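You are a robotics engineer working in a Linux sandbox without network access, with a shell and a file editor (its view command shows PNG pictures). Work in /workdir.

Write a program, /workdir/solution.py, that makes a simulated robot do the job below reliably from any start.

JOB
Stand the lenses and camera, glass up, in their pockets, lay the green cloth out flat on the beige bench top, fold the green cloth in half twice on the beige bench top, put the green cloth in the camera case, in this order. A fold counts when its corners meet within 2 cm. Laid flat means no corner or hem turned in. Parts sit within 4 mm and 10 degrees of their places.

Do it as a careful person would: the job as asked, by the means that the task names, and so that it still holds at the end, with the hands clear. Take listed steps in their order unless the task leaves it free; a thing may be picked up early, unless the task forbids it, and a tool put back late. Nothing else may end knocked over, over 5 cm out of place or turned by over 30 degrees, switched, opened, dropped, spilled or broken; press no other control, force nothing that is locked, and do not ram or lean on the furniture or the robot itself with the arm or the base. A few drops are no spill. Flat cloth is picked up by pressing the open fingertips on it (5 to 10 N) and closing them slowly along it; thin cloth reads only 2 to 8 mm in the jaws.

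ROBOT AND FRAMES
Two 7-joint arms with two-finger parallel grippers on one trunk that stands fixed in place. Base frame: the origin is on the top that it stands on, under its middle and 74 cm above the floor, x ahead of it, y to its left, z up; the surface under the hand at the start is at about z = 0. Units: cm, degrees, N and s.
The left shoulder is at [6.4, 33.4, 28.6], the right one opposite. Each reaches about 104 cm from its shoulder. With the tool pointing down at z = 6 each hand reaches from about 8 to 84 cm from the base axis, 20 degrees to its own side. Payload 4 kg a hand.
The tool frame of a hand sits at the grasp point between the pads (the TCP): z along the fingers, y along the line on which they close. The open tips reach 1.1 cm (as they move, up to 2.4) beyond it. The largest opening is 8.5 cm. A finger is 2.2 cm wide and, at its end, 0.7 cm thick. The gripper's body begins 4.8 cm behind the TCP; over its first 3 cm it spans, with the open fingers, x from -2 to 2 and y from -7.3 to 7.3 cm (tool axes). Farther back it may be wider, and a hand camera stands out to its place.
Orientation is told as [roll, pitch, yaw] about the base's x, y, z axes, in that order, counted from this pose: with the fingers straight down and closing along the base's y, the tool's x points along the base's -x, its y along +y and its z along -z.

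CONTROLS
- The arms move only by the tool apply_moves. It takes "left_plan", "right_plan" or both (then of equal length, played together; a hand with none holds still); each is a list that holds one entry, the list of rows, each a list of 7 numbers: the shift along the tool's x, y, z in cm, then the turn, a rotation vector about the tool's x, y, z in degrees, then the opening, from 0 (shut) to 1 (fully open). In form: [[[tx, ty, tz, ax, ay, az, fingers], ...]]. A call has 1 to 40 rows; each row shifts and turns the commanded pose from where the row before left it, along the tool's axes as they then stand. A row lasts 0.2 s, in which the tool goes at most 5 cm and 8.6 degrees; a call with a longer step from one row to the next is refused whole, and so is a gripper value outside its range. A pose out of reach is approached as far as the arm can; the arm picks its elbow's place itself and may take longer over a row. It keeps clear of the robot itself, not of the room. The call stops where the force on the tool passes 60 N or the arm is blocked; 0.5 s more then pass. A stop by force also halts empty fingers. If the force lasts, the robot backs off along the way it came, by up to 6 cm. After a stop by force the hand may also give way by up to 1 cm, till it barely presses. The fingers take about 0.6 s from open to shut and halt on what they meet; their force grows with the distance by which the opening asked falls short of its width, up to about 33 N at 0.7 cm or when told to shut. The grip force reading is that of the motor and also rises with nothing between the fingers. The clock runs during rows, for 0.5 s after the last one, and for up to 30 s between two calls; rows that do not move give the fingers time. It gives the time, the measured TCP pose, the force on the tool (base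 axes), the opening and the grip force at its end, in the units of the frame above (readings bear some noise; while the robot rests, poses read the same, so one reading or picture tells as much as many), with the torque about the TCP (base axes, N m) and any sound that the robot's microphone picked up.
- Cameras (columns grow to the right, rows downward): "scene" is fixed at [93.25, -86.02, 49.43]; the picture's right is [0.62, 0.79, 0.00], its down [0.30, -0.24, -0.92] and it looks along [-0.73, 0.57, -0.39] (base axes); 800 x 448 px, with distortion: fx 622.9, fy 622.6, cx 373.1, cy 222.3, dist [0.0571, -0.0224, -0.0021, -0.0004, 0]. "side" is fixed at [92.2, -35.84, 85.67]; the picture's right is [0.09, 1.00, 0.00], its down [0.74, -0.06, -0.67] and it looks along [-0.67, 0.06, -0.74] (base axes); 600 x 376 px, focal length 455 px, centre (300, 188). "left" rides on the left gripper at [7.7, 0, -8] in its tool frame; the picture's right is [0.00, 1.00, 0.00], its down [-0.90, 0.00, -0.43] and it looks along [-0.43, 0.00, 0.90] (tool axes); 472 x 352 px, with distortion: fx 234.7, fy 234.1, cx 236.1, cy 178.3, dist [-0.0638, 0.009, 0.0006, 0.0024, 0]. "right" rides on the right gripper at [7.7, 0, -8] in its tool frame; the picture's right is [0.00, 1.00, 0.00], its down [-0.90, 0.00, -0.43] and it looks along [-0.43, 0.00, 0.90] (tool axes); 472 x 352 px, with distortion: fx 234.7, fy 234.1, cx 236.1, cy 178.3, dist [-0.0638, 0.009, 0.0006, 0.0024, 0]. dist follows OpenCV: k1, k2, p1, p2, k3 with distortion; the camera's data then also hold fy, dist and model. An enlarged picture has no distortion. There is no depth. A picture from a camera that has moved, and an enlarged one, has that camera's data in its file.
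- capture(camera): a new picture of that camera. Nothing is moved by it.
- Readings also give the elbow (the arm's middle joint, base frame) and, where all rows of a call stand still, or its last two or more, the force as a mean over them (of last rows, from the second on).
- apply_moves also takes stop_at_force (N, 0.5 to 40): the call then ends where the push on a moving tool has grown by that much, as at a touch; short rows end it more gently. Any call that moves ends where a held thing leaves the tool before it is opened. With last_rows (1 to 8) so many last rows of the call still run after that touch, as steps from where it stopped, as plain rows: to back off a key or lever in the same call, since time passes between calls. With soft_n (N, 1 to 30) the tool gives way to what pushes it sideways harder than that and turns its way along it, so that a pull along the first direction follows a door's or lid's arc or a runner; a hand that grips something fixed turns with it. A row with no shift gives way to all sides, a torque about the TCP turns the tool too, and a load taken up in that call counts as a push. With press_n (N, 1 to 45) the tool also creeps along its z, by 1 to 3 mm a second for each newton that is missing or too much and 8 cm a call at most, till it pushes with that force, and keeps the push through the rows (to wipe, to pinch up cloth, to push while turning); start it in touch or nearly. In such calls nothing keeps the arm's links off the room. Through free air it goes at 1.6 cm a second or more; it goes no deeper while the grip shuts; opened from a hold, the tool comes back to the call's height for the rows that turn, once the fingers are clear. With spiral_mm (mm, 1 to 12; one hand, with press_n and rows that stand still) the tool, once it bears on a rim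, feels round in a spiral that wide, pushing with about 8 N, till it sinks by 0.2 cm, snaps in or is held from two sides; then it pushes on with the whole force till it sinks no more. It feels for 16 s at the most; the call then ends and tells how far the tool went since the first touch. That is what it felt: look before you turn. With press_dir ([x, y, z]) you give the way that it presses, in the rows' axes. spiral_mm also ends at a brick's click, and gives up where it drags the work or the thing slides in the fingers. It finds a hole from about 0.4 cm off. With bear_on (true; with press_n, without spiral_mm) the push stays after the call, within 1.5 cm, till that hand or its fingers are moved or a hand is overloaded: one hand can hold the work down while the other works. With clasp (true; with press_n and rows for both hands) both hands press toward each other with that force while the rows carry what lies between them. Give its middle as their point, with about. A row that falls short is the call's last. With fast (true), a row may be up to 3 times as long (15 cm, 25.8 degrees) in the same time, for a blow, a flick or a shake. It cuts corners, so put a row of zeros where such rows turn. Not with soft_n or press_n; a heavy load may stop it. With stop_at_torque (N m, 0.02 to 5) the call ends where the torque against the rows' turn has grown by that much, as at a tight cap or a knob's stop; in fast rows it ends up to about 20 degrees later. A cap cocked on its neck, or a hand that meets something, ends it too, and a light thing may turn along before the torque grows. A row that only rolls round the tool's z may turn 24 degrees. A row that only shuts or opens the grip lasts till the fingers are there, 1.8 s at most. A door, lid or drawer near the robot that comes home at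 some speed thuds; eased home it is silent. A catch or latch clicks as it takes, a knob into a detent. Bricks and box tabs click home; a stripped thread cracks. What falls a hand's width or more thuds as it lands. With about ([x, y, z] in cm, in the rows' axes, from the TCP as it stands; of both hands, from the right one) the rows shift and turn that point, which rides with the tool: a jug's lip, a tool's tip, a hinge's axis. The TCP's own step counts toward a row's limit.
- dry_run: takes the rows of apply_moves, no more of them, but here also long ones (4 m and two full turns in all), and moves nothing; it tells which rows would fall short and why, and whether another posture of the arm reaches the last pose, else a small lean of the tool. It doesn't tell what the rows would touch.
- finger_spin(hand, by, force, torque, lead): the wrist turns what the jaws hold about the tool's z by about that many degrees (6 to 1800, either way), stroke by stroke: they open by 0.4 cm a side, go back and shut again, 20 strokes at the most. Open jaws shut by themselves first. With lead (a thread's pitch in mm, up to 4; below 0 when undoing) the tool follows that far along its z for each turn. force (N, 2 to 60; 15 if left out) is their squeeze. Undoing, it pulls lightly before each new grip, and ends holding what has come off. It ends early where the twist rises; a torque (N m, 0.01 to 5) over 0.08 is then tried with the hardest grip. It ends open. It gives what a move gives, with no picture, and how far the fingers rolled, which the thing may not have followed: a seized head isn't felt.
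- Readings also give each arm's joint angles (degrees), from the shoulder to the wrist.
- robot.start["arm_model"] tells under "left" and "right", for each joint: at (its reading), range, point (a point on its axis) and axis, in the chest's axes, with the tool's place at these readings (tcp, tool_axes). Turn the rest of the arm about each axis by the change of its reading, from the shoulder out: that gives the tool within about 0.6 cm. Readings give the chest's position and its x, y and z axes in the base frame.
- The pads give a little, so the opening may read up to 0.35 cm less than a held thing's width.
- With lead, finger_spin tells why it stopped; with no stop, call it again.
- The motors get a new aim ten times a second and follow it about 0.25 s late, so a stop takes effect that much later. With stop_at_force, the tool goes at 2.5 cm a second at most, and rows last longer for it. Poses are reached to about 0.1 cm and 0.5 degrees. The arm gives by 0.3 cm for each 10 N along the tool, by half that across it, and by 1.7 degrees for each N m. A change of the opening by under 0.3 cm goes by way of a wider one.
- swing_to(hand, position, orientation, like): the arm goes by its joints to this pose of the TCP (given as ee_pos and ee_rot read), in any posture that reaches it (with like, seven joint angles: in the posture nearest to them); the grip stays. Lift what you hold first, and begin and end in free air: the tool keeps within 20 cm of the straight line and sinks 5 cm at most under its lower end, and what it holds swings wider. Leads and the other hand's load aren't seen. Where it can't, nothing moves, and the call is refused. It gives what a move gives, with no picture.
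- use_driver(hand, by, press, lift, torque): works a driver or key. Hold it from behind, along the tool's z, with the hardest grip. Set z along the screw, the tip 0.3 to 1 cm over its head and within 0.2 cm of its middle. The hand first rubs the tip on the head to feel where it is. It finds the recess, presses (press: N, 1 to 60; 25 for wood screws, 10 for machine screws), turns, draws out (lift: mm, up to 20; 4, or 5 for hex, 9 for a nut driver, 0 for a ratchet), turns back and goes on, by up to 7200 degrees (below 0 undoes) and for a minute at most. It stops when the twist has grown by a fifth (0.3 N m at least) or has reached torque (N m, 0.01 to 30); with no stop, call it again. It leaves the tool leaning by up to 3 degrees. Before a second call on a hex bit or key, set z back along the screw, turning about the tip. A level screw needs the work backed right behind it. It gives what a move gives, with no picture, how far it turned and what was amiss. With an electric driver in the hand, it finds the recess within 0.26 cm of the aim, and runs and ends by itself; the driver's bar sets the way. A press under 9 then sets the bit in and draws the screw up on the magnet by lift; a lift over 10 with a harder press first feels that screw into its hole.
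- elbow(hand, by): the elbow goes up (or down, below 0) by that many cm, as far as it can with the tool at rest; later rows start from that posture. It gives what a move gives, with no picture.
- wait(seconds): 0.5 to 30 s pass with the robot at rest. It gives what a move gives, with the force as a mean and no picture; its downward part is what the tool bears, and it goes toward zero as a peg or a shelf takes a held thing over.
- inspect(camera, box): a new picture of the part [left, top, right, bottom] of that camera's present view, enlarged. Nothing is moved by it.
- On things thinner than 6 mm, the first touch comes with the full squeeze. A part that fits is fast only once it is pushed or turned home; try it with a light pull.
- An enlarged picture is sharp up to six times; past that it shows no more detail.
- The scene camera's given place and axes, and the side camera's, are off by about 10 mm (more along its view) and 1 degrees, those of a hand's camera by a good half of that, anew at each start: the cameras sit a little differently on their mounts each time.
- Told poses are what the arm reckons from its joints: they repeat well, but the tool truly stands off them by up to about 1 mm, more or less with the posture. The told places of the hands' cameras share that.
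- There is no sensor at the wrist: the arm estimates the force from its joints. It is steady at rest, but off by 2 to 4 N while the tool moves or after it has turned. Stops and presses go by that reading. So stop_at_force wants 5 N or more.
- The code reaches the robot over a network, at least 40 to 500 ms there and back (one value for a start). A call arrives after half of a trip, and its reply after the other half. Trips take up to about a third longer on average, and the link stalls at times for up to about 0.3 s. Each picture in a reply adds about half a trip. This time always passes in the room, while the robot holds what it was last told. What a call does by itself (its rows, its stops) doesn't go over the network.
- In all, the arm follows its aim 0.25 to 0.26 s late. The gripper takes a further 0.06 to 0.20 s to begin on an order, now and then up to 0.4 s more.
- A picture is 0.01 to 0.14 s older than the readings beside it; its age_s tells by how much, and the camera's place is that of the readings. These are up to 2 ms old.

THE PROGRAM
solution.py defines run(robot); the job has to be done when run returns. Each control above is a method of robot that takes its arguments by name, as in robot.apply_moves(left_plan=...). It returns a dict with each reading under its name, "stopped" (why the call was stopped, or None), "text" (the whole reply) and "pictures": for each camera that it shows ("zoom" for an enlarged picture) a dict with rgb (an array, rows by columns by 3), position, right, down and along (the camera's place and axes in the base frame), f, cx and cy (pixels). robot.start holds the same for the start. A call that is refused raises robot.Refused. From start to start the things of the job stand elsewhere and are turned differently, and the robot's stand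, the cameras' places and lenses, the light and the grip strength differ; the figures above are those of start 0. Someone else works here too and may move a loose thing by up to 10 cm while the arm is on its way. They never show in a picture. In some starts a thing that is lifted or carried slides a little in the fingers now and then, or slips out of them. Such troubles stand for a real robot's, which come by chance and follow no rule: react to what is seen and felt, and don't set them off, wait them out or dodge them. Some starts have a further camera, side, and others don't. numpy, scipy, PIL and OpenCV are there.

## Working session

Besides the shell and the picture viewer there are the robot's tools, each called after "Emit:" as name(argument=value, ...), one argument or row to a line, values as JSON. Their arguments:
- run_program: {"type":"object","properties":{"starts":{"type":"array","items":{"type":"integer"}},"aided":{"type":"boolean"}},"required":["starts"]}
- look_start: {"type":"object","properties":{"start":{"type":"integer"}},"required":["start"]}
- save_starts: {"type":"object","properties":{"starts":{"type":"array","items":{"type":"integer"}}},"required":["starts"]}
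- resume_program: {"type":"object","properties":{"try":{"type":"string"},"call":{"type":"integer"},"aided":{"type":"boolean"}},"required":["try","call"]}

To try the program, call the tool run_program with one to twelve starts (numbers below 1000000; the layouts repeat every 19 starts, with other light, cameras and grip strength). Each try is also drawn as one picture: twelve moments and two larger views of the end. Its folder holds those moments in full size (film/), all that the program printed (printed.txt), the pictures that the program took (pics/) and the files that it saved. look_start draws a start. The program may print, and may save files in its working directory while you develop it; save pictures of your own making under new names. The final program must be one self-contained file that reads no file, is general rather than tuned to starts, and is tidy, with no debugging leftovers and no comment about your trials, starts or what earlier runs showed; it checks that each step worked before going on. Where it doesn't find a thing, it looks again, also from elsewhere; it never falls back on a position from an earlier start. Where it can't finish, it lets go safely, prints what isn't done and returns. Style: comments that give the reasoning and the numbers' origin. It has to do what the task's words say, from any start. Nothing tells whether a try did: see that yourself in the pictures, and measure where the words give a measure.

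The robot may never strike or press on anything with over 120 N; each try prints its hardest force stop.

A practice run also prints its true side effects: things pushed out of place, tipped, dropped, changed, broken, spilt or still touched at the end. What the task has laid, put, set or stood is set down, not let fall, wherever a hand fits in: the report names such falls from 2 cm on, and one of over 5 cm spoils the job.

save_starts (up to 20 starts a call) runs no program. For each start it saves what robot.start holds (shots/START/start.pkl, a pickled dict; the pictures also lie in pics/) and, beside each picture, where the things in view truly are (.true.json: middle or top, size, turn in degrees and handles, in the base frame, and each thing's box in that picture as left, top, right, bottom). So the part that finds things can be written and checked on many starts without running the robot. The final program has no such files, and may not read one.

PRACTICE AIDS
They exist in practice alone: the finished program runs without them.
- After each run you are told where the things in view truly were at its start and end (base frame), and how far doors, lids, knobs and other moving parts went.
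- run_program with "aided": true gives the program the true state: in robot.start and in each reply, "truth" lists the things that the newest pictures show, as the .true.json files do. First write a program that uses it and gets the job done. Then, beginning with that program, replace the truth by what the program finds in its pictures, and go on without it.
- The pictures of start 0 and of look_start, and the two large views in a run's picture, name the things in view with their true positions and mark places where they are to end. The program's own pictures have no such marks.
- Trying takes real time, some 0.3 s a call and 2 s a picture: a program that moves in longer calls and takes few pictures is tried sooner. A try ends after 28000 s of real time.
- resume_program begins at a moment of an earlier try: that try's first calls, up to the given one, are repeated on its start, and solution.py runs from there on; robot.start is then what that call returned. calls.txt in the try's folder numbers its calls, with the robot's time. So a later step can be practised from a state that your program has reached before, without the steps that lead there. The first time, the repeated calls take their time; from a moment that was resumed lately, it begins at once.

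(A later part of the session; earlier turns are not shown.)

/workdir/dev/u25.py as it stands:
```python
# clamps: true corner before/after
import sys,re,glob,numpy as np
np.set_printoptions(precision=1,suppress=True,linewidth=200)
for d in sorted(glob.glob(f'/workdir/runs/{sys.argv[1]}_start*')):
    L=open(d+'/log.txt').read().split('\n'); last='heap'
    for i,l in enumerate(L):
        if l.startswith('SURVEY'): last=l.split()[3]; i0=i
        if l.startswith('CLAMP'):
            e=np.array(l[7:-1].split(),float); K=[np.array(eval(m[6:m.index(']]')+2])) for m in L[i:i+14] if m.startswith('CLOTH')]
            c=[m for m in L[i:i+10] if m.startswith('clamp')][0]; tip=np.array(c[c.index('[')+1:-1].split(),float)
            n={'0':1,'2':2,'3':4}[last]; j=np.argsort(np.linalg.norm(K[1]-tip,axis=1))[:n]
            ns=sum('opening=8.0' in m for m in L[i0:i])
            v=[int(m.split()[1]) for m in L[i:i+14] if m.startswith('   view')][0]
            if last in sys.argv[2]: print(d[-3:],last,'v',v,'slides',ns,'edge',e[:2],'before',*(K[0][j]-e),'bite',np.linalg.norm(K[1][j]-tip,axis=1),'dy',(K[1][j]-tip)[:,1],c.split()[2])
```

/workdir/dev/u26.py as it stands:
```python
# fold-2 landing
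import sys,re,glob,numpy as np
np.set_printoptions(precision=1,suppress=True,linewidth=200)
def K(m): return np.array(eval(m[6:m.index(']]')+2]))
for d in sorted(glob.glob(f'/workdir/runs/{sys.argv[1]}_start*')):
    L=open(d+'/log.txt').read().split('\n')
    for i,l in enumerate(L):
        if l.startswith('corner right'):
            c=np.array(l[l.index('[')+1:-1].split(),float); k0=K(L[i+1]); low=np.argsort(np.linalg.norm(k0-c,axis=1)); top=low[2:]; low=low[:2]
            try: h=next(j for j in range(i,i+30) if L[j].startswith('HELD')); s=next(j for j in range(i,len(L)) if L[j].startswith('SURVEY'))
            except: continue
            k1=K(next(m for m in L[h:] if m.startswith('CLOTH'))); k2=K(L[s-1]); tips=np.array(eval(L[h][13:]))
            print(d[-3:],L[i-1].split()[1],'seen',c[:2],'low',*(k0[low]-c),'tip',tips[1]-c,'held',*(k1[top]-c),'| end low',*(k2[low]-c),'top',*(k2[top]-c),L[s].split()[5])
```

```bash
cd /workdir && cat src/h_cloth.py
```

```text
# ---------------------------------------------------------------- spreading and folding the cloth

CLOTH = 35.1  # its side, measured lying flat
NEAR_LEFT, NEAR_RIGHT, FAR_RIGHT, FAR_LEFT = range(4)
UNTIDY, FLAT, HALVED, QUARTERED, PACKED = range(5)
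OVERHANG = 3.1  # of a corner that is to be clamped: from 3.5 cm on it droops, and the pads would fold it
# For each stage: the sides as they show in pictures, by how much they may be off, and how far the
# outline may stray from them. Corners that miss each other by the 2 cm allowed add 1 cm across
# the fold, and leave a notch about as deep.
LOOKS = {FLAT: (35.3, 1.0, 1.3), HALVED: ((35.6, 17.7), (1.3, 1.0), 1.3), QUARTERED: (17.9, 1.2, 1.15)}


class NotSeen(Trouble):
    """A picture shows no cloth."""


class Folding:
    """Lays the cloth flat, folds it twice and puts it in the case.

    All of it is done by one move: hang the cloth in front of the bench and draw it in over the
    edge. What hangs is pulled straight by its own weight, so nothing can turn under."""

    HEM_BITE, R1, SWERVE, ROUNDS = 2.2, 3.5, -50, 24

    def __init__(self, scene):
        self.scene, self.rig, self.fingers = scene, scene.rig, Fingers(scene)
        # The work is done to the right of the board, where both arms reach.
        self.board_y = scene.case.board.to_base([0, Case.BOARD[0][1], 0])[1]
        self.left_y = min(self.board_y - 3.5, -17)
        self.middle = np.array([25, scene.case.origin[1] - 60, 0])  # where to look first
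        self.edge_x = None
        self.stage = UNTIDY

    def run(self):
        """Looks at the cloth and does the step that is due, over and over."""
        tries = 0  # at this stage; after two, the cloth is shaken out afresh
        for _ in range(self.ROUNDS):
            try:
                self.put_down()
                self.edge_x = self.edge_x or self.find_edge()
                outline = self.survey()
                stage = self.judge(outline)
                tries, self.stage = 1 + tries * (stage == self.stage), stage
                if stage == PACKED:
                    return
                if stage > UNTIDY and tries < 3:
                    (self.halve, self.quarter, self.pack)[stage - FLAT](outline)
                elif self.hem_lies_open(outline, [FAR_LEFT, FAR_RIGHT]) and tries < 5:
                    self.lay_again(outline)
                elif self.hem_lies_open(outline, [NEAR_RIGHT, FAR_RIGHT]) and tries < 4:
                    # Laying opens a hem only if it hangs lowest. The corners pass the board on a circle of 25 cm.
                    self.middle = np.array([36, self.left_y - 22.5, 0])
                    self.fingers.turn_round(outline.middle, self.middle)
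                else:
                    self.stage, tries = UNTIDY, 0
                    self.shake_out(outline)
            except Trouble as trouble:
                print(f"Looking again: {trouble}.")

    def find_edge(self):
        self.make_room()
        for x, y in ((50, -20), (58, -12), (44, -26)):
            spot = np.array([x, self.left_y + y, 0])
            edge_x = front_edge(self.scene.look_at("right", spot, 44), spot[1])
            if edge_x:
                return edge_x
        raise Trouble("the bench's front edge isn't to be seen")

    def make_room(self):
        self.scene.travel("left", (np.array([40, max(self.left_y, self.middle[1]) + 32, 30]), tool_axes(150)))

    def outline_in(self, view):
        rim = cloth_rim(view)
        if rim is None:
            raise NotSeen("the cloth isn't to be seen")
        return Outline(view, rim, self.scene.case.height(Outline(view, rim).middle) + 0.15)

    def see(self, hand, middle, distance):
        """The outline in a picture from above that is about square to the bench."""
        twist = wrap(180 - easy_yaw(hand, middle)) if hand == "right" else 0
        return self.outline_in(self.scene.look_at(hand, middle, distance, twist=twist))

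    def survey(self):
        """The whole outline, wherever on the bench the cloth is."""
        distance = (47, 40, 30, 30)[self.stage]
        for first in [self.middle] + [np.array([35, self.board_y + y, 0]) for y in (-20, -50, 10)]:
            self.middle = first
            with contextlib.suppress(NotSeen):
                for _ in range(3):
                    self.make_room()
                    outline = self.see("right", self.middle - (1.5, 0, 0), distance)
                    off, self.middle, distance = length(outline.middle - self.middle), outline.middle, 47
                    if not outline.cut_off and off < 6:
                        return outline
            distance = 47
        raise Trouble("the cloth isn't to be seen")

    def judge(self, outline):
        """The stage that the outline shows: the next one, still the same, or else UNTIDY."""
        corners, gaps = outline.corners()
        sides = length(corners - np.roll(corners, -1, axis=0))
        # Its top is up to 1.5 cm over the floor, so at the wall it shows 0.6 cm beyond it.
        if within(self.scene.case.to_own(outline.points), *Case.BAY, 0.6).all():
            # The corners were clamped together all the way; a layer that fell out would change the area.
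            kept = self.stage == QUARTERED and 290 < outline.area < 345 and gaps[NEAR_LEFT] < 1.2
            return PACKED if kept else UNTIDY
        may_advance = corners[:, 0].max() < self.edge_x + 0.7  # a step counts only on the bench top
        for stage, (wanted, slack, stray) in LOOKS.items():
            if (0 <= stage - self.stage <= may_advance and corners[:, 1].max() < self.board_y + 0.5
                    and np.all(abs(sides.reshape(2, 2) - wanted) < slack) and max(*gaps, outline.waviness(corners)) < stray):
                return stage
        return UNTIDY

    def hem_lies_open(self, outline, ends):
        """Whether the cloth is spread, with the hem between these two corners straight and whole."""
        corners, gaps = outline.corners()
        return (outline.area > 0.7 * CLOTH ** 2 and gaps[ends].max() < 2
                and -0.7 < length(np.subtract(*corners[ends])) - CLOTH < 1.7)

    def routes(self, tips, hang, end, swerve=0):
        """For each hand the places that its fingertips pass from tips on, each with the bearing in
        which the cloth is to trail: straight up, so that nothing is dragged askew; out, till after
        three steps it hangs, hang cm long, in front of the bench; and in, till the left one is at end.
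        The way bends by swerve degrees at its end."""
        line = at_height(tips[1] - tips[0], 0)
        skew = wrap(bearing(line) + 90)
        x, y, z = end
        aside = 0.08 * swerve  # so that the hand on the inside of the curve doesn't back up
        lifted = at_height(tips[0], min(hang + 4, 20))
        out = np.array([self.edge_x + 5, y + aside, hang + 4])
        steps = [(lifted, skew), ((lifted + out) / 2, skew / 2), (out, 0),
                 (at_height(out, min(0.45 * hang, 12)), 0), ((self.edge_x, out[1], 5), 0)]
        if swerve:
            steps += [((x - 1, out[1], 3.5), 0), ((x - 2, y + 0.8 * aside, 3.2), swerve / 3),
                      ((x - 1.6, y + 0.4 * aside, 3.0), swerve / 1.5), (end, swerve)]
        else:
            steps += [((x + 6, y, 3.5), 0), ((x + 3, y, z + 1.2), 0), (end, 0)]
        return {hand: [(left + k * length(line) * heading(trail - 90), trail) for left, trail in steps]
                for k, hand in enumerate(HANDS)}

    def draw_in(self, outline, pinches, *way):
        """Makes these pinches, the left hand's first, and takes the cloth along the routes for that
        way. Both hands move as one piece and lean only as the cloth can bend: it keeps any shear."""
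        fingers = self.fingers
        routes = self.routes([pinch.spot for pinch in pinches], *way)
        fingers.take(outline, {
            hand: pinch._replace(route=[(place, trail - route[0][1]) for place, trail in (*route[:3:2], route[-1])])
            for pinch, (hand, route) in zip(pinches, routes.items())})
        ways = {hand: [(place, turn(UP, trail - route[0][1]) @ self.rig.pose(hand)[1], trail) for place, trail in route]
                for hand, route in self.routes(list(map(fingers.tip, HANDS)), *way).items()}
        fingers.carry({hand: steps[:1] for hand, steps in ways.items()}, speed=12, rest=1)
        self.hanging()
        fingers.carry({hand: steps[1:3] for hand, steps in ways.items()}, rest=2)
        self.hanging()
        fingers.carry({hand: steps[3:] for hand, steps in ways.items()})

    def stretch_and_draw(self, yaws, hang, span, end_x):
        """Hangs what the hands hold in front of the bench, pulls it taut, to this span at most, and
        draws it in till the hands are at end_x. The tools have the first pair of yaws in the air
        and the second on the bench."""
        fingers = self.fingers

        def follow(tips, yaws, steps, **options):
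            routes = self.routes(tips, hang, np.array([end_x, self.left_y - 2, 1.8]))
            fingers.carry({hand: [(place, tool_axes(yaw + trail)) for place, trail in routes[hand][steps]]
                           for yaw, hand in zip(yaws, HANDS)}, **options)

        follow(list(map(fingers.tip, HANDS)), yaws[0], slice(3), rest=2)
        self.rig.move({"right": [easy_pose("right", fingers.tip("left") - (0, span, 0), tool_axes(yaws[0][1]))]},
                      speed=2.5, stop_at_force=10)
        print("stretched", length(fingers.tip("right") - fingers.tip("left")))
        self.hanging()
        follow([fingers.tip("left"), fingers.tip("right") + (0, 0.8, 0)], yaws[1], slice(2, None))

    def hanging(self):
        pass

    def take_first(self, hand, outline, pinches, tries=4):
        """Makes the first of these pinches that the hand can get at, a little askew if need be."""
        for wanted in pinches:
            edge = wanted.spot - wanted.at_edge * (wanted.opening - 1.4) * heading(wanted.way)
            options = [wanted._replace(spot=edge + turn(UP, off) @ (wanted.spot - edge), way=wanted.way + off)
                       for off in (0, 20, -20, 40, -40)]
            costs = [abs(pinch.way - wanted.way) / 4 + self.fingers.plan({hand: pinch})[0] for pinch in options]
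            if min(costs) < 60 and edge[0] < self.edge_x - 1:
                return self.fingers.take(outline, {hand: options[np.argmin(costs)]}, tries)
        raise Trouble("the cloth can't be got at")

    def take_corner(self, outline, tip, depth):
        """Slides the cloth, by a spot so deep inside the corner at tip, till that corner points out over
        the bench's edge, and clamps it. Gives the outline as it then lay."""
        inward = outline.corner(tip).inward
        spot = outline.farthest(inward + 180, tip) + (depth - 0.4) * heading(inward)
        # Pointing inward, the right hand reaches the edge only in front of its own shoulder.
        goal = np.array([self.edge_x + OVERHANG, np.clip(tip[1], -41, min(self.board_y - 15, -26)), 0])
        self.fingers.slide(outline, spot, inward + 90, goal - (depth, 0, 0) - spot, wrap(180 - inward))
        outline = self.see("right", goal - (11, 0, 0), 34)
        beyond = outline.points[outline.points[:, 0] > self.edge_x, 1]
        print("beyond", len(beyond) and np.ptp(beyond), outline.points[:, 0].max() - self.edge_x)
        if not len(beyond) or not OVERHANG < np.ptp(beyond) < 3.3 * OVERHANG:  # a square corner is twice as wide as long
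            raise Trouble("the corner doesn't come to hang over the edge")
        self.fingers.clamp(np.array([self.edge_x, beyond.mean(), 0]))
        return outline

    def shake_out(self, outline):
        """Gets two neighbouring corners into the hands and lays the cloth out.

        Hung from a point of its hem, its lowest point is a corner. Hung from both, its lowest point
        is a neighbour of that corner."""
        fingers = self.fingers
        tips = sorted(outline.tips(), key=lambda tip: tip.angle / 10 - length(tip.place - outline.middle)
                      - 0.3 * tip.place[0])
        pinches = [edge_pinch(tip.place, tip.inward, 3.0) for tip in tips if tip.place[1] < self.board_y - 3]
        if outline.area > min(450, 0.8 * np.prod(cv2.minAreaRect(outline.points[:, :2].astype(np.float32))[1])):
            # It lies spread or folded. A low ridge takes the top layer alone; and it is made well
            # off a corner, since hung from two opposite ones, the others hang together.
            hems = [outline.beside(tip.place, along) for along in (12, -12)
                    for tip in sorted(tips, key=lambda tip: tip.place @ heading(135))]
            pinches = [ridge_pinch(hem.place + 4 * heading(hem.inward), hem.inward + 90, 3.2) for hem in hems]
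        pinches += [ridge_pinch((outline.middle + tip.place) / 2, 90, 5.0) for tip in tips]
        # Should it hang over the edge, a pinch close to it could let it slide off.
        self.take_first("right", outline, sorted(pinches, key=lambda pinch: pinch.spot[0] > self.edge_x - 7))

        self.take_tail()
        self.stretch_and_draw([(180, 150)] * 2, 31, 40, self.edge_x - 28)
        fingers.release({"right": 2.5 * heading(180)})
        # The left hand gives slack for the slide, and leans its wrist away from the right forearm.
        fingers.carry({"left": [(fingers.tip("left") + (7, 0, 2), tool_axes(180, 25, -90))]})

        self.middle = np.array([44, self.left_y - CLOTH / 2, 0])
        outline = self.see("right", self.middle + (3, -3, 0), 38)
        apex = max(outline.tips(180), key=lambda tip: tip.place[0] - tip.angle / 20)
        print("apex", apex, length(apex.place - fingers.tip("left")))
        if apex.angle > 140 or not 18 < length(apex.place - fingers.tip("left")) < CLOTH + 1:
            raise Trouble("the lowest point wasn't the next corner")
        self.take_corner(outline, apex.place, 7.5)
        self.stretch_and_draw([(90, 90), (45, 135)], CLOTH - 2, CLOTH - 2, self.edge_x - CLOTH)
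        self.smooth_out()

    def take_tail(self):
        """Draws what the right hand holds over the bench's edge, and pinches its tail with the left."""
        fingers, y = self.fingers, self.left_y - 7
        start, axes = fingers.tip("right"), tool_axes(165)
        # It hangs up to 47 cm long, its corners up to 10 cm off the plumb line.
        out = self.edge_x + 11
        fingers.carry({"right": [((max(start[0], 34), start[1] + np.clip(y - start[1], -5, 5), 33), axes),
                                 ((48, y, 49), axes), ((out, y, 48), axes)]}, speed=20, rest=2)
        fingers.carry({"right": [((out, y, 18), axes), ((33, y, 16), axes)]}, speed=20)
        self.middle = np.array([40, y - 5, 0])
        for z in (22, 26, 29, 31):
            fingers.carry({"right": [((24, y - 14, z), axes)]})
            outline = self.see("left", np.array([46, y - 3, 0]), 34)
            tail = max(outline.tips(180), key=lambda tip: tip.place @ heading(15) - tip.angle / 20)
            print("tail", tail)
            if length(tail.place - at_height(fingers.tip("right"), 0)) < 17:  # side by side, the hands need 15 cm
                break
            # A tail that is rolled to a point stands off the bench. The tilted finger would pass over a flat one.
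            pinch = (edge_pinch(tail.place, tail.inward, 2.7) if tail.angle < 85 else
                     ridge_pinch(tail.place + 2.7 * heading(tail.inward), tail.inward, 3.2))
            if tail.place[0] < self.edge_x - 5 and attempt(lambda: self.take_first("left", outline, [pinch], 2), 1):
                return
        raise Trouble("the cloth's tail can't be got hold of")

    def smooth_out(self):
        self.fingers.release(dict.fromkeys(HANDS, 2.5 * heading(180)), smooth=True)
        self.middle = np.array([self.edge_x - 2 - CLOTH / 2, self.left_y - CLOTH / 2, 0])

    def lay_again(self, outline):
        """Lays the cloth out by its far hem, which the last laying left straight."""
        corners, gaps = outline.corners()
        hem = corners[FAR_RIGHT] - corners[FAR_LEFT]
        # The fingers keep off a corner or side that is turned in, or they would crease it so.
        insets = 1.8 + np.maximum(1.4 * gaps - 0.7, 0) + max(CLOTH - 0.7 - length(hem), 0)
        pinches = [edge_pinch(outline.beside(corners[k] + side * insets[k] * unit(hem)).place, bearing(hem) - 90,
                              self.HEM_BITE) for k, side in ((FAR_LEFT, 1), (FAR_RIGHT, -1))]
        self.draw_in(outline, pinches, CLOTH - self.HEM_BITE - 1,
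                     (self.edge_x - 1.5 - CLOTH + self.HEM_BITE, self.left_y - insets[FAR_LEFT], 1.8))
        self.smooth_out()

    def halve(self, outline):
        """Lifts the line between the middles of the left and right hems. Both halves then hang from it,
        corner to corner, and are laid down together.

        The cloth keeps the shear that it lies with, so the line is turned most of the way toward
        square to those hems."""
        sides = outline.corners()[0][[[NEAR_LEFT, FAR_LEFT], [NEAR_RIGHT, FAR_RIGHT]], :]
        ends = sides.mean(axis=1)
        across = unit((sides[:, 1] - sides[:, 0]).sum(axis=0))
        ends -= 0.7 * ((ends[1] - ends[0]) @ across) * np.outer((-0.5, 0.5), across)
        along = unit(ends[1] - ends[0])
        pinches = [ridge_pinch(end + ((outline.beside(end).place - end) @ along + inset) * along, bearing(along) + 90, self.R1)
                   for end, inset in zip(ends, (2.2, -2.2))]
        self.draw_in(outline, pinches, (CLOTH - self.R1) / 2, (self.edge_x - 14, self.left_y - 1.5, 1.8), self.SWERVE)
        self.middle = at_height(sum(map(self.fingers.tip, HANDS)) / 2 + 7 * heading(self.SWERVE), 0)
        self.fingers.release(dict.fromkeys(HANDS, -2.5 * heading(self.SWERVE)))

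    def quarter(self, outline):
        """Takes the halved cloth by its left end, draws it in lengthwise, and brings that end back
        over onto the other."""
        rig, fingers = self.rig, self.fingers
        outline = self.take_corner(outline, outline.corners()[0][FAR_LEFT], 7.5)
        # The left hand pinches the end 2 cm from the first fold; there the top layer carries both.
        spine = outline.corner(outline.farthest(90))
        hem = heading(spine.inward + 45)
        pinch = edge_pinch(outline.beside(spine.place + 2.0 * hem).place, spine.inward - 45, 2.8, drop=0.2)
        y, turned = self.left_y - 4, wrap(180 - pinch.way)
        way = CLOTH - 2, (self.edge_x - CLOTH + 2, y, 5)
        fingers.take(outline, {"left": pinch._replace(route=[(np.array([self.edge_x - 2, y, 2]), turned)])})
        tips = list(map(fingers.tip, HANDS))
        inset = turn(UP, turned) @ at_height(tips[0] - spine.place, 0)
        left_axes, right_axes = turn(UP, turned) @ rig.pose("left")[1], tool_axes(45, 35, 135)

        # The hands are only 12 cm apart, so their wrists lean away from each other.
        routes = self.routes(tips, *way)
        ways = {"left": [(place, turn(UP, trail) @ left_axes, -25) for place, trail in routes["left"]],
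                "right": [(place, tool_axes(90 + trail / 2, 25, 90 + trail), trail) for place, trail in routes["right"]]}
        fingers.carry({hand: steps[:3] for hand, steps in ways.items()}, rest=2)
        # Going back up and down at 45 degrees, they neither lift the lower half nor drag over it.
        for steps, axes in zip(ways.values(), (left_axes, right_axes)):
            steps += [(steps[-1][0] + (12.5, 0, 9), *steps[-1][1:]), (steps[-1][0] + (21, 0, 3), axes, 0)]
        fingers.carry({hand: steps[3:] for hand, steps in ways.items()}, rest=1)

        left, right = map(self.corner_below, HANDS)
        skew = turn(UP, bearing(left - right) - 90)
        # Let go from this height, the ends fall outward by a little more than the fingers had of them.
        left, right = left + skew @ (inset + (0.8, 0, 0)), right + skew @ (-2.55, 1.35, 0)
        left = right + length(tips[0] - tips[1]) * unit(left - right)
        print("BELOW", left, right)
        fingers.carry({"left": [(at_height(left, 1.8), skew @ left_axes, 0)],
                       "right": [(at_height(right, 1.6), skew @ right_axes, 135)]}, speed=8, rest=1)
        self.hanging()
        fingers.release({"left": 3 * skew @ heading(0), "right": 4 * skew @ heading(-45)}, 2.5)
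        self.middle = (left + right) / 2 - (6, 0, 0)

    def corner_below(self, hand):
        """The corner of the cloth's far end on that hand's side."""
        guess = np.array([self.edge_x - 2.5, self.fingers.tip(hand)[1] + 1 + 2.5 * SIDE[hand], 0])
        return self.outline_in(self.rig.look(hand)).farthest(45 * SIDE[hand], guess)

    def pack(self, outline):
        """Lifts the folded cloth by its four corners, which keeps them together, and lays it into the
        case along the bay's diagonal. Its lower tip trips on the rim, so it can't turn under."""
        scene, fingers = self.scene, self.fingers
        scene.measure_case("left")
        scene.park("left")
        self.take_corner(outline, outline.farthest(-25), 11)
        bay = scene.case.to_base([*np.mean(Case.BAY, axis=0), Case.BAY_Z])
        trail = bearing(scene.case.axes[:, 0]) - 45
        # Of its 25 cm from corner to corner, 22 hang under the fingers and 9 lie between them and its middle.
        start, end = fingers.tip("right"), bay - 9 * heading(trail) + 1.4 * UP
        upright, leaning = tool_axes(trail - 90), tool_axes(trail - 90, 20, trail)
        fingers.carry({"right": [(start + (-4, 0, 11), tool_axes(90, 15, 180)), (start + (-8, 0, 26), tool_axes(90)),
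                                 (at_height(end + 30 * heading(trail), 27), upright),
                                 (at_height(end + 30 * heading(trail), 24), upright)]}, rest=2)
        fingers.carry({"right": [(at_height(end + 24 * heading(trail), 22), upright),
                                 (end + 3 * heading(trail) + 1.5 * UP, leaning, trail), (end, leaning, trail)]},
                      speed=12, rest=1)
        self.hanging()
        fingers.release({"right": -2.2 * heading(trail)}, 2.2)  # as much as the bay's corner has room for
        self.middle = at_height(bay, 0)

    def put_down(self):
        """If a step was broken off: takes an empty hand out of the way, brings what is still held over
        the work place, and lets go of it."""
        fingers, rig = self.fingers, self.rig
        tips = {hand: fingers.tip(hand) for hand in HANDS if fingers.holds(hand)}
        for hand in HANDS:
            if hand not in tips and (tips or fingers.tip(hand)[2] < 6):
                rig.move({hand: [(*easy_pose(hand, fingers.tip(hand) + (0, SIDE[hand] * aside, 6), rig.pose(hand)[1]), 4.0)
                                 for aside in (0, 10)]})
        if tips and max(tip[2] for tip in tips.values()) > 3.5:
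            x, y, z = np.max(list(tips.values()), axis=0)
            aside = min(self.left_y - (4 if len(tips) == 2 else 10) - y, 0)
            rig.move({hand: [easy_pose(hand, at_height(tip + (to_x - x, aside, 0), height), rig.pose(hand)[1])
                             for to_x, height in ((x, max(z, 8)), (32, max(z, 28)), (26, 3))]
                      for hand, tip in tips.items()}, speed=15)
            self.middle = at_height(np.mean(list(map(fingers.tip, tips)), axis=0) + (8, 0, 0), 0)
        if tips:
            fingers.release({hand: 3 * unit(at_height(fingers.tip(hand) - self.middle, 0)) for hand in tips})
```

```bash
cd /workdir/dev && python3 sum.py 023; python3 u26.py 023; python3 u25.py 023 2;  python3 u25.py 023 3
```

```text
124 [heap>0 0.24] R t65 t66 ?the cloth can't be go t69 L s40 a108 C.15 s32 [shak>1 0.99] !FORCED [turn>1 0.98] L R [halv>2 0.51 m0.4] C.2 L [quar>3 0.26 m1.4] C.32 [pack>0 0.27 m1.7] R t101 !the cloth's tail can't be got hol [shak>0 0.15] R t114 L s32 a114 !the lowest point wasn't the next [shak>0 0.26] R R t98 l L s40 a101 C.15 s29 [shak>0 0.92] L r R [lay_>1 0.99] L R [halv>2 0.51 m0.9] C.2 L [quar>3 0.27 m3.5] C.32 [pack>0 0.26 m2.8]
125 [heap>0 0.24] R t61 t61 ^ ^ L s40 a99 ^ C.17 s30 [shak>0 0.94] L r ^ L R [lay_>0 0.98] ^ l R ^ L [lay_>1 0.99] L R [halv>2 0.52 m1.3] C.2 l l L [quar>3 0.26 m1.7] !FORCED R t104 L s40 a99 C.17 s32 [shak>0 0.97] l R l L [lay_>1 0.99] L R [halv>2 0.51 m1.2] C.2 ^ L [quar>3 0.26 m1.3] C.32 [pack>4 0.26 m1.4] END
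126 [heap>0 0.22] R t85 l L s40 a107 C.17 s33 [shak>1 0.97] !FORCED [turn>1 0.98] L R [halv>2 0.51 m0.3] C.2 ^ L [quar>0 0.26 m2.0] R t100 !the cloth's tail can't be got hol [shak>0 0.19] R t97 l L s40 a101 C.17 s31 [shak>1 0.98] L R [halv>2 0.51 m0.7] C.2 ^ L [quar>3 0.26 m1.4] C.33 [pack>0 0.26 m1.6]
127 !the blue camera isn't where it wa [heap>0 0.2] R t54 ^ L s40 a107 C.16 s32 [shak>1 0.99] L R [halv>2 0.51 m0.5] C.2 L [quar>3 0.26 m2.0] !FORCED R t103 !the cloth's tail can't be got hol [shak>0 0.2] R t108 L s40 a109 C.16 s30 [shak>0 0.84] [turn>0 0.82] L R [lay_>0 0.95] R t89 L L s39 a100 C.16 s28 [shak>0 0.92] L R [lay_>1 0.98] L R [halv>2 0.51 m3.1] C.2 L [quar>3 0.27 m3.8] C.32 [pack>0 0.26 m3.3]
128 [heap>0 0.24] R t82 t81 l l ?the fingers get no fi t94 L s40 a109 C.16 s29 [shak>0 0.92] ^ l r l R ^ ^ L [lay_>0 0.91] L R [lay_>1 0.99] L R [halv>2 0.51 m0.4] C.19 ^ L [quar>3 0.26 m1.2] C.32 [pack>4 0.26 m1.2] END
129 !the silver lens isn't where it wa !stopped in row 14 (left hand): th !the blue camera has turned in the [heap>0 0.24] ^ R t96 L ^ L s40 a109 C.16 s32 [shak>1 0.98] L R [halv>2 0.51 m0.6] C.19 L [quar>3 0.26 m1.3] !FORCED R t129 !the cloth's tail can't be got hol [shak>0 0.12] R t109 t112 t114 L L s40 a115 C.16 s32 [shak>1 0.98] L R [halv>2 0.51 m0.9] C.19 L [quar>3 0.26 m1.6] C.32 [pack>4 0.26 m1.7] END
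130 [heap>0 0.23] ^ R t95 L s40 a109 ^ C.15 s31 [shak>0 0.96] ^ l r l R ^ L [lay_>1 0.98] L R [halv>2 0.51 m1.3] C.2 ^ L [quar>3 0.26 m1.2] C.32 [pack>4 0.26 m2.3] END
135 [heap>0 0.25] R t85 t84 l ^ L s40 a102 C.21 s33 [shak>1 0.98] !FORCED [turn>1 0.98] ^ L R [halv>2 0.5 m1.2] C.21 ^ L [quar>3 0.26 m1.0] C.32 [pack>4 0.26 m1.3] END
136 !the silver lens isn't where it wa !stopped in row 7 (left hand): the [heap>0 0.22] ^ R t96 l L s40 a108 ^ C.12 s31 [shak>0 0.83] [turn>0 0.84] ^ ^ l R ^ l ^ L [lay_>1 0.97] L R [halv>2 0.5 m1.2] C.21 L [quar>0 0.26 m1.7] R t107 !the cloth's tail can't be got hol [shak>0 0.2] ^ R t106 L s40 a107 C.16 s31 [shak>0 0.98] ^ L R [lay_>1 0.99] L R [halv>2 0.51 m0.6] C.21 ^ L [quar>3 0.26 m1.1] C.32 [pack>4 0.27 m1.3] END
138 [heap>0 0.19] R t95 l L s40 a100 C.15 s31 [shak>0 0.95] l R l L [lay_>0 0.97] L R [lay_>1 0.96] L R [halv>2 0.51 m2.1] C.19 L [quar>3 0.24 m3.4] !FORCED R t101 !the cloth's tail can't be got hol [shak>0 0.18] R t99 ^ L(13) s40 a116 C.15 s31 [shak>1 0.97] L R [halv>2 0.5 m0.8] C.19 L [quar>3 0.26 m1.9] C.31 [pack>0 0.27 m2.3] R t109 L s34 a102 C.15 s32 [shak>0 0.92]
139 !the silver lens isn't where it wa [heap>0 0.22] R t86 l L s40 a111 ^ C.2 s32 [shak>0 0.84] L R [lay_>1 0.97] L R [halv>2 0.51 m1.5] C.2 L [quar>3 0.26 m1.9] C.36 [pack>0 0.26 m2.6] R t105 L s39 !the cloth has slipped out. [shak>0 0.28] R t90 L s40 a107 C.16 s31 [shak>0 0.95] L R R [lay_>1 0.98] ^ L R [halv>2 0.51 m1.4] ^ C.2 ^ ^ L [quar>3 0.26 m2.4] C.36 [pack>0 0.25 m2.6]
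142 [heap>0 0.28] R t97 l L s40 a110 C.0 !the corner isn't in the fingers. [shak>0 0.34] R t115 L s40 a102 !the corner doesn't come to hang o [shak>0 0.3] R t98 l L s40 a99 !the corner doesn't come to hang o [shak>0 0.35] R t105 t105 l L s40 a104 C.0 !the corner isn't in the fingers. [shak>0 0.39] R t95 !the cloth's tail can't be got hol [shak>0 0.18] ^ R t95 L s40 a118 C.2 s32 [shak>0 0.51]
124 64 seen [ 55.3 -44. ] low [-0.2 -0.6  0.4] [-0.2 -0.2  1.1] tip [-2.5  1.3  1.6] held [-2.   0.   3.4] [-1.6 -0.2  4.1] | end low [-0.  -0.8  0.4] [ 0.3 -0.4  0.8] top [-0.9 -1.1  0.4] [-0.5 -1.5  0.5] 1.4
124 100 seen [ 56.  -42.3] low [ 0.2 -0.2  0.2] [-0.2 -0.5  0.3] tip [-2.6  1.4  1.6] held [-2.4  2.3  1.1] [-2.9  0.8  2. ] | end low [ 0.8 -0.4  0.2] [ 0.5 -0.7  0.3] top [-1.6  1.2  2.1] [-1.8 -0.5  1.2] 3.5
125 68 seen [ 55.2 -43. ] low [ 0.1 -0.3  0.5] [-0.6  0.6  1.4] tip [-2.6  1.3  1.6] held [-1.7  0.1  3.7] [-2.  -0.   3.6] | end low [ 0.4 -0.3  0.2] [0.  0.4 1. ] top [-0.4 -0.6  1. ] [-1.1 -0.5  0.9] 1.7
125 90 seen [ 55.7 -40.5] low [ 0.3 -0.2  0.1] [-0.3  0.1  0.9] tip [-2.6  1.2  1.6] held [-1.9 -0.1  3.4] [-2.5 -0.4  3.3] | end low [ 0.2 -0.4  0.1] [-0.2 -0.1  0.8] top [-0.4 -0.8  0.9] [-0.9 -0.8  0.7] 1.3
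126 63 seen [ 54.2 -36. ] low [0.5 0.1 0.6] [-0.2 -0.2  0.9] tip [-2.4  1.5  1.6] held [-1.9  0.4  3.2] [-1.7  0.1  3.8] | end low [ 1.5 -0.5  0.6] [ 0.8 -0.6  0.9] top [2.5 0.2 0.6] [2.7 0.  0.8] 2.0
126 85 seen [ 55.4 -37.1] low [ 0.  -0.2  0.1] [ 0.1 -0.1  0.5] tip [-2.5  1.4  1.6] held [-1.7  0.1  3.8] [-1.9 -0.1  4. ] | end low [ 0.4 -0.2  0.1] [ 0.5 -0.1  0.2] top [-0.5 -1.   0.2] [-0.7 -1.   0.3] 1.4
127 70 seen [ 55.3 -40.8] low [ 0.  -0.4  0.2] [ 0.4 -0.3  0.1] tip [-2.5  1.4  1.7] held [-2.1  0.8  2.6] [-2.   0.6  2.8] | end low [-0.1 -0.6  0.2] [ 0.4 -0.5  0.1] top [-1.1  0.6  0.7] [-0.9 -0.1  0.5] 2.0
127 108 seen [ 55.5 -39.2] low [ 0.  -0.2  0.4] [ 0.5 -0.3  0.1] tip [-2.7  1.1  1.6] held [-2.6  1.8  1.2] [-2.2  0.1  3. ] | end low [ 0.1 -0.3  0.4] [ 0.6 -0.4  0.1] top [-2.2  1.7  1.7] [-1.  -0.7  0.2] 3.8
128 70 seen [ 55.2 -35. ] low [-0.1 -0.1  0.5] [ 0.2 -0.4  0.4] tip [-2.4  1.3  1.7] held [-2.  -0.2  3.7] [-1.6 -0.2  4.1] | end low [ 0.  -0.3  0.2] [ 0.1 -0.7  0.1] top [-0.4 -1.   1.1] [-0.1 -1.   1.2] 1.2
129 95 seen [ 56.  -40.5] low [ 0.  -0.   0.2] [ 0.2 -0.4  0.1] tip [-2.6  1.   1.6] held [-1.8 -0.2  3.6] [-1.7 -0.5  4.2] | end low [ 0.4 -0.   0.1] [ 0.3 -0.4  0.1] top [-0.2 -1.1  0.2] [ 0.1 -1.2  0.3] 1.3
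129 120 seen [ 55.4 -43.6] low [-0.3 -0.7  0.4] [ 0.1 -0.1  1. ] tip [-2.4  1.5  1.6] held [-2.2  0.2  3.1] [-1.9 -0.1  3.8] | end low [-0.1 -0.9  0.4] [ 0.3 -0.3  1. ] top [-1.  -0.9  0.4] [-0.4 -0.6  1.4] 1.6
130 65 seen [ 55.6 -43.1] low [ 0.  -0.5  0.1] [ 0.  -0.2  0.7] tip [-2.5  1.3  1.6] held [-2.3  0.1  3.1] [-2.  -0.1  3.7] | end low [ 0.  -0.5  0.1] [ 0.  -0.2  0.6] top [-0.6 -0.4  0.6] [-0.5 -0.7  1.2] 1.2
135 63 seen [ 55.2 -43.5] low [ 0.3 -0.2  0.5] [-0.4 -0.6  0.7] tip [-2.4  1.4  1.7] held [-1.7  0.2  3.5] [-1.3  0.1  4.1] | end low [ 0.3 -0.5  0.5] [-0.3 -0.9  0.5] top [-0.6 -0.9  0.6] [-0.2 -1.   0.7] 1.0
136 76 seen [ 55.1 -32.2] low [ 0.3 -0.2  0.1] [ 0.  -0.2  0.4] tip [-2.7  1.3  1.6] held [-1.4  0.8  3.5] [-2.1 -0.3  3.8] | end low [ 0.3 -0.7  0.1] [ 0.2 -0.7  0.2] top [-0.2 -0.8  0.9] [-0.8 -1.8  0.8] 1.7
136 101 seen [ 55.  -34.9] low [ 0.1 -0.4  0.3] [ 0.  -0.1  1.2] tip [-2.6  1.4  1.7] held [-2.2  0.1  3.3] [-2.   0.1  3.6] | end low [ 0.2 -0.4  0.1] [ 0.4 -0.4  1. ] top [-0.5 -0.8  0.6] [-0.4 -0.5  0.6] 1.1
138 68 seen [ 55.3 -44.4] low [-0.2 -0.4  0.8] [0.9 1.8 0.1] tip [-2.3  1.6  1.6] held [-2.5  0.7  2.6] [-1.9  0.1  3.6] | end low [ 0.  -0.5  0.8] [1.  1.7 0.1] top [-1.7  0.4  1.6] [-0.4 -0.8  0.8] 3.4
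138 90 seen [ 55.1 -44.2] low [0.4 0.1 0.9] [-0.8 -0.7  1. ] tip [-2.4  1.5  1.6] held [-1.9  0.4  3.3] [-1.3  0.1  4.2] | end low [ 0.9 -0.2  0.9] [-0.4 -0.9  1. ] top [-0.9 -0.7  0.9] [-0.2 -1.   1.4] 1.9
139 74 seen [ 55.  -41.9] low [0.5 0.1 0.2] [-0.2 -0.6  0.1] tip [-2.6  1.3  1.7] held [-1.9  0.4  3.3] [-1.4 -0.   4.3] | end low [ 0.9 -0.3  0.1] [ 0.1 -0.9  0.1] top [-0.8 -0.7  0.4] [-0.2 -1.2  1.3] 1.9
139 106 seen [ 55.4 -41.6] low [ 0.1 -0.1  0.2] [-0.2 -0.6  0.1] tip [-2.6  1.2  1.6] held [-2.9  0.9  1.6] [-1.9 -0.2  3.8] | end low [ 0.4 -0.2  0.3] [ 0.1 -0.6  0.1] top [-2.   0.2  0.3] [-0.5 -0.8  1.6] 2.4
124 2 v 61 slides 1 edge [ 57.4 -36.6] before [ 2.9 -0.4 -1. ] [ 3.  -0.3 -1. ] bite [2.2 3.1] dy [-0.4 -0.3] 0.2
124 2 v 97 slides 1 edge [ 57.4 -35.9] before [ 2.7 -0.7 -1.3] [ 2.8 -0.4  0.4] bite [0.8 1.1] dy [-0.6  0.8] 0.2
125 2 v 65 slides 1 edge [ 57.2 -36.3] before [ 3.2 -0.1  0. ] [ 2.1 -0.6  0.2] bite [2.5 2.5] dy [-0.2 -0.6] 0.2
125 2 v 87 slides 1 edge [ 57.2 -36.5] before [ 3.  -0.1 -1. ] [ 2.  -0.8 -0.7] bite [2.3 2.3] dy [-0.4 -1.1] 0.2
126 2 v 60 slides 1 edge [ 57.2 -28.7] before [ 2.7 -0.2 -0.7] [ 3.1 -0.2 -0.4] bite [2.  2.7] dy [-0.3 -0.5] 0.2
126 2 v 82 slides 1 edge [ 57.2 -29.4] before [ 2.7 -0.  -1.6] [ 2.3 -0.3 -1. ] bite [2.6 3. ] dy [-0.2 -0.6] 0.2
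127 2 v 67 slides 1 edge [ 57.2 -36.4] before [ 3.1 -0.8 -0.2] [ 2.8 -0.3 -1.1] bite [1.2 1.4] dy [-0.1 -0.1] 0.2
127 2 v 105 slides 1 edge [ 57.2 -35.7] before [ 2.3 -0.1  2. ] [ 2.  -0.8 -1.6] bite [0.8 1.8] dy [ 0.5 -0.4] 0.2
128 2 v 67 slides 1 edge [ 57.4 -28.8] before [ 3.1 -0.3 -1. ] [ 2.9 -0.4 -0.5] bite [2.5 3. ] dy [-0.7 -0.6] 0.19
129 2 v 92 slides 1 edge [ 57.4 -36.1] before [ 2.  -0.3 -1.8] [ 2.9 -0.5 -0.7] bite [2.5 3.2] dy [-0.3 -0.6] 0.19
129 2 v 117 slides 1 edge [ 57.4 -37. ] before [ 2.5 -0.4 -1.2] [ 3.2 -0.4 -0.1] bite [2.  2.8] dy [-0.7 -0.8] 0.19
130 2 v 62 slides 1 edge [ 57.6 -36.3] before [ 2.  -0.3 -2. ] [ 3.2 -0.4 -0.2] bite [1.8 2.5] dy [-0.6 -0.6] 0.2
135 2 v 60 slides 1 edge [ 57.4 -36.1] before [ 3.  -0.  -0.9] [ 3.   0.2 -0.8] bite [2.2 3. ] dy [-0.2 -0.1] 0.21
136 2 v 73 slides 1 edge [ 57.4 -28.6] before [ 2.8  0.4 -1.2] [ 2.9 -0.8 -0.4] bite [2.3 2.9] dy [ 0.6 -0.9] 0.21
136 2 v 98 slides 1 edge [ 57.4 -29.1] before [ 3.  -0.2 -0.7] [ 2.7 -0.4 -0.5] bite [2.1 2.5] dy [-0.5 -0.5] 0.21
138 2 v 65 slides 1 edge [ 57.4 -36.4] before [ 1.7 -0.4  1.9] [ 3.3 -0.1 -0.4] bite [1.3 2.4] dy [-0.7 -0.5] 0.19
138 2 v 87 slides 1 edge [ 57.4 -36.1] before [ 3.  -0.3  0.1] [ 3.1 -0.1  0.3] bite [2.2 3.3] dy [-0.2 -0. ] 0.19
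139 2 v 71 slides 1 edge [ 57.6 -36.4] before [ 1.9 -0.2 -2.2] [ 3.  -0.2 -0.5] bite [1.9 3.2] dy [-0.2 -0.2] 0.2
139 2 v 103 slides 1 edge [ 57.6 -37.1] before [ 1.6 -0.6 -1.3] [ 3.2 -0.1  0.5] bite [0.3 2.8] dy [-0.3 -0.6] 0.2
124 3 v 70 slides 1 edge [ 57.4 -40.8] before [ 2.7  0.3 -0.2] [ 2.4 -0.5  0.3] [2.7 0.7 0.6] [ 2.9 -0.6  0.3] bite [1.8 2.4 2.4 3. ] dy [ 0.2 -0.6  0.8 -0.8] 0.32
124 3 v 106 slides 1 edge [ 57.4 -41.1] before [ 0.3 -0.1  2. ] [ 1.3 -1.5  1.1] [ 2.9  0.4 -1. ] [ 2.9 -0.1 -0.5] bite [0.7 1.9 2.  2.7] dy [-0.6 -1.5  0.2 -0.1] 0.32
125 3 v 77 slides 1 edge [ 57.2 -41. ] before [3.3 0.2 0.1] [-15.4   8.2   1. ] [-16.2 -15.1   0.1] [-21.5  13.9   1.8] bite [ 2.3 17.5 22.1 25.7] dy [ -0.1   8.1 -15.3  13.8] 0.17
125 3 v 96 slides 1 edge [ 57.2 -40.4] before [ 2.8  0.4 -0.8] [2.4 0.5 0.6] [ 2.4 -0.6  0.6] [ 2.8 -0.2  0.7] bite [2.1 2.7 2.7 2.8] dy [ 0.4  0.5 -0.6 -0.3] 0.32
126 3 v 91 slides 1 edge [ 57.2 -36.8] before [ 2.9  0.7 -1.1] [ 3.  -0.4 -0.4] [ 3.1  0.8 -0.4] [ 2.8 -0.6 -0.3] bite [2.2 3.1 3.2 3.4] dy [ 0.8 -0.3  0.9 -0.7] 0.33
127 3 v 114 slides 1 edge [ 57.2 -38.6] before [ 0.  -0.3  1.8] [ 3.3  0.2 -0.8] [3. 0. 0.] [ 2.4 -1.1 -0.1] bite [1.1 2.3 2.6 2.9] dy [-1.   0.   0.2 -1. ] 0.32
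128 3 v 76 slides 1 edge [ 57.4 -34.8] before [ 2.9  0.2 -0.3] [ 2.5  0.4 -0.1] [ 2.9 -0.4  0.6] [ 3.1 -0.1  0.7] bite [1.9 2.3 2.8 3.2] dy [ 0.1  0.5 -0.5 -0. ] 0.32
129 3 v 126 slides 1 edge [ 57.4 -40.8] before [ 2.9 -0.5 -0.3] [ 2.4 -1.1  0. ] [2.9 0.3 0.6] [ 2.7 -0.4  0.9] bite [2.2 2.7 2.9 3.1] dy [-0.8 -1.3  0.3 -0.7] 0.32
130 3 v 71 slides 1 edge [ 57.6 -41. ] before [ 1.7  0.2 -1.9] [ 2.8  0.3 -0.3] [ 2.5 -0.3 -0.1] [ 2.9 -0.4  0.8] bite [0.5 2.3 2.5 3. ] dy [ 0.3  0.1 -0.5 -0.6] 0.32
135 3 v 69 slides 1 edge [ 57.4 -40.8] before [ 2.8 -0.4 -0.4] [ 2.6 -0.5  0.1] [ 3.   0.4 -0.2] [ 3.  -0.3  0.1] bite [1.9 2.6 2.9 3.3] dy [-0.9 -0.6  0.3 -0.4] 0.32
136 3 v 107 slides 1 edge [ 57.4 -34.6] before [ 2.7 -0.  -0.3] [ 2.5 -0.6  0.2] [ 2.4 -0.4  0.2] [2.9 0.2 0.6] bite [1.7 2.5 2.6 2.7] dy [ 0.1 -0.6 -0.4  0.3] 0.32
138 3 v 96 slides 1 edge [ 57.4 -41.1] before [ 2.7 -0.6  0. ] [ 2.  -0.9  0.7] [2.8 0.9 0.6] [ 2.7 -0.5  1.2] bite [2.2 2.4 2.7 3.2] dy [-0.6 -1.1  0.7 -0.7] 0.31
139 3 v 80 slides 1 edge [ 57.6 -40.9] before [ 1.7  0.2 -1.7] [ 2.1 -0.4 -0.2] [ 2.5  1.  -1.2] [ 2.9 -0.3  0.8] bite [0.3 2.3 2.7 3.3] dy [ 0.2 -0.6  1.1 -0.4] 0.36
139 3 v 112 slides 1 edge [ 57.6 -40.9] before [ 0.8 -0.7  0. ] [ 2.3  0.1 -1.5] [ 2.3  0.7 -1.2] [ 2.7 -0.3  0.9] bite [0.8 2.  2.3 3. ] dy [-0.6  0.3  0.7 -0.6] 0.36
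```

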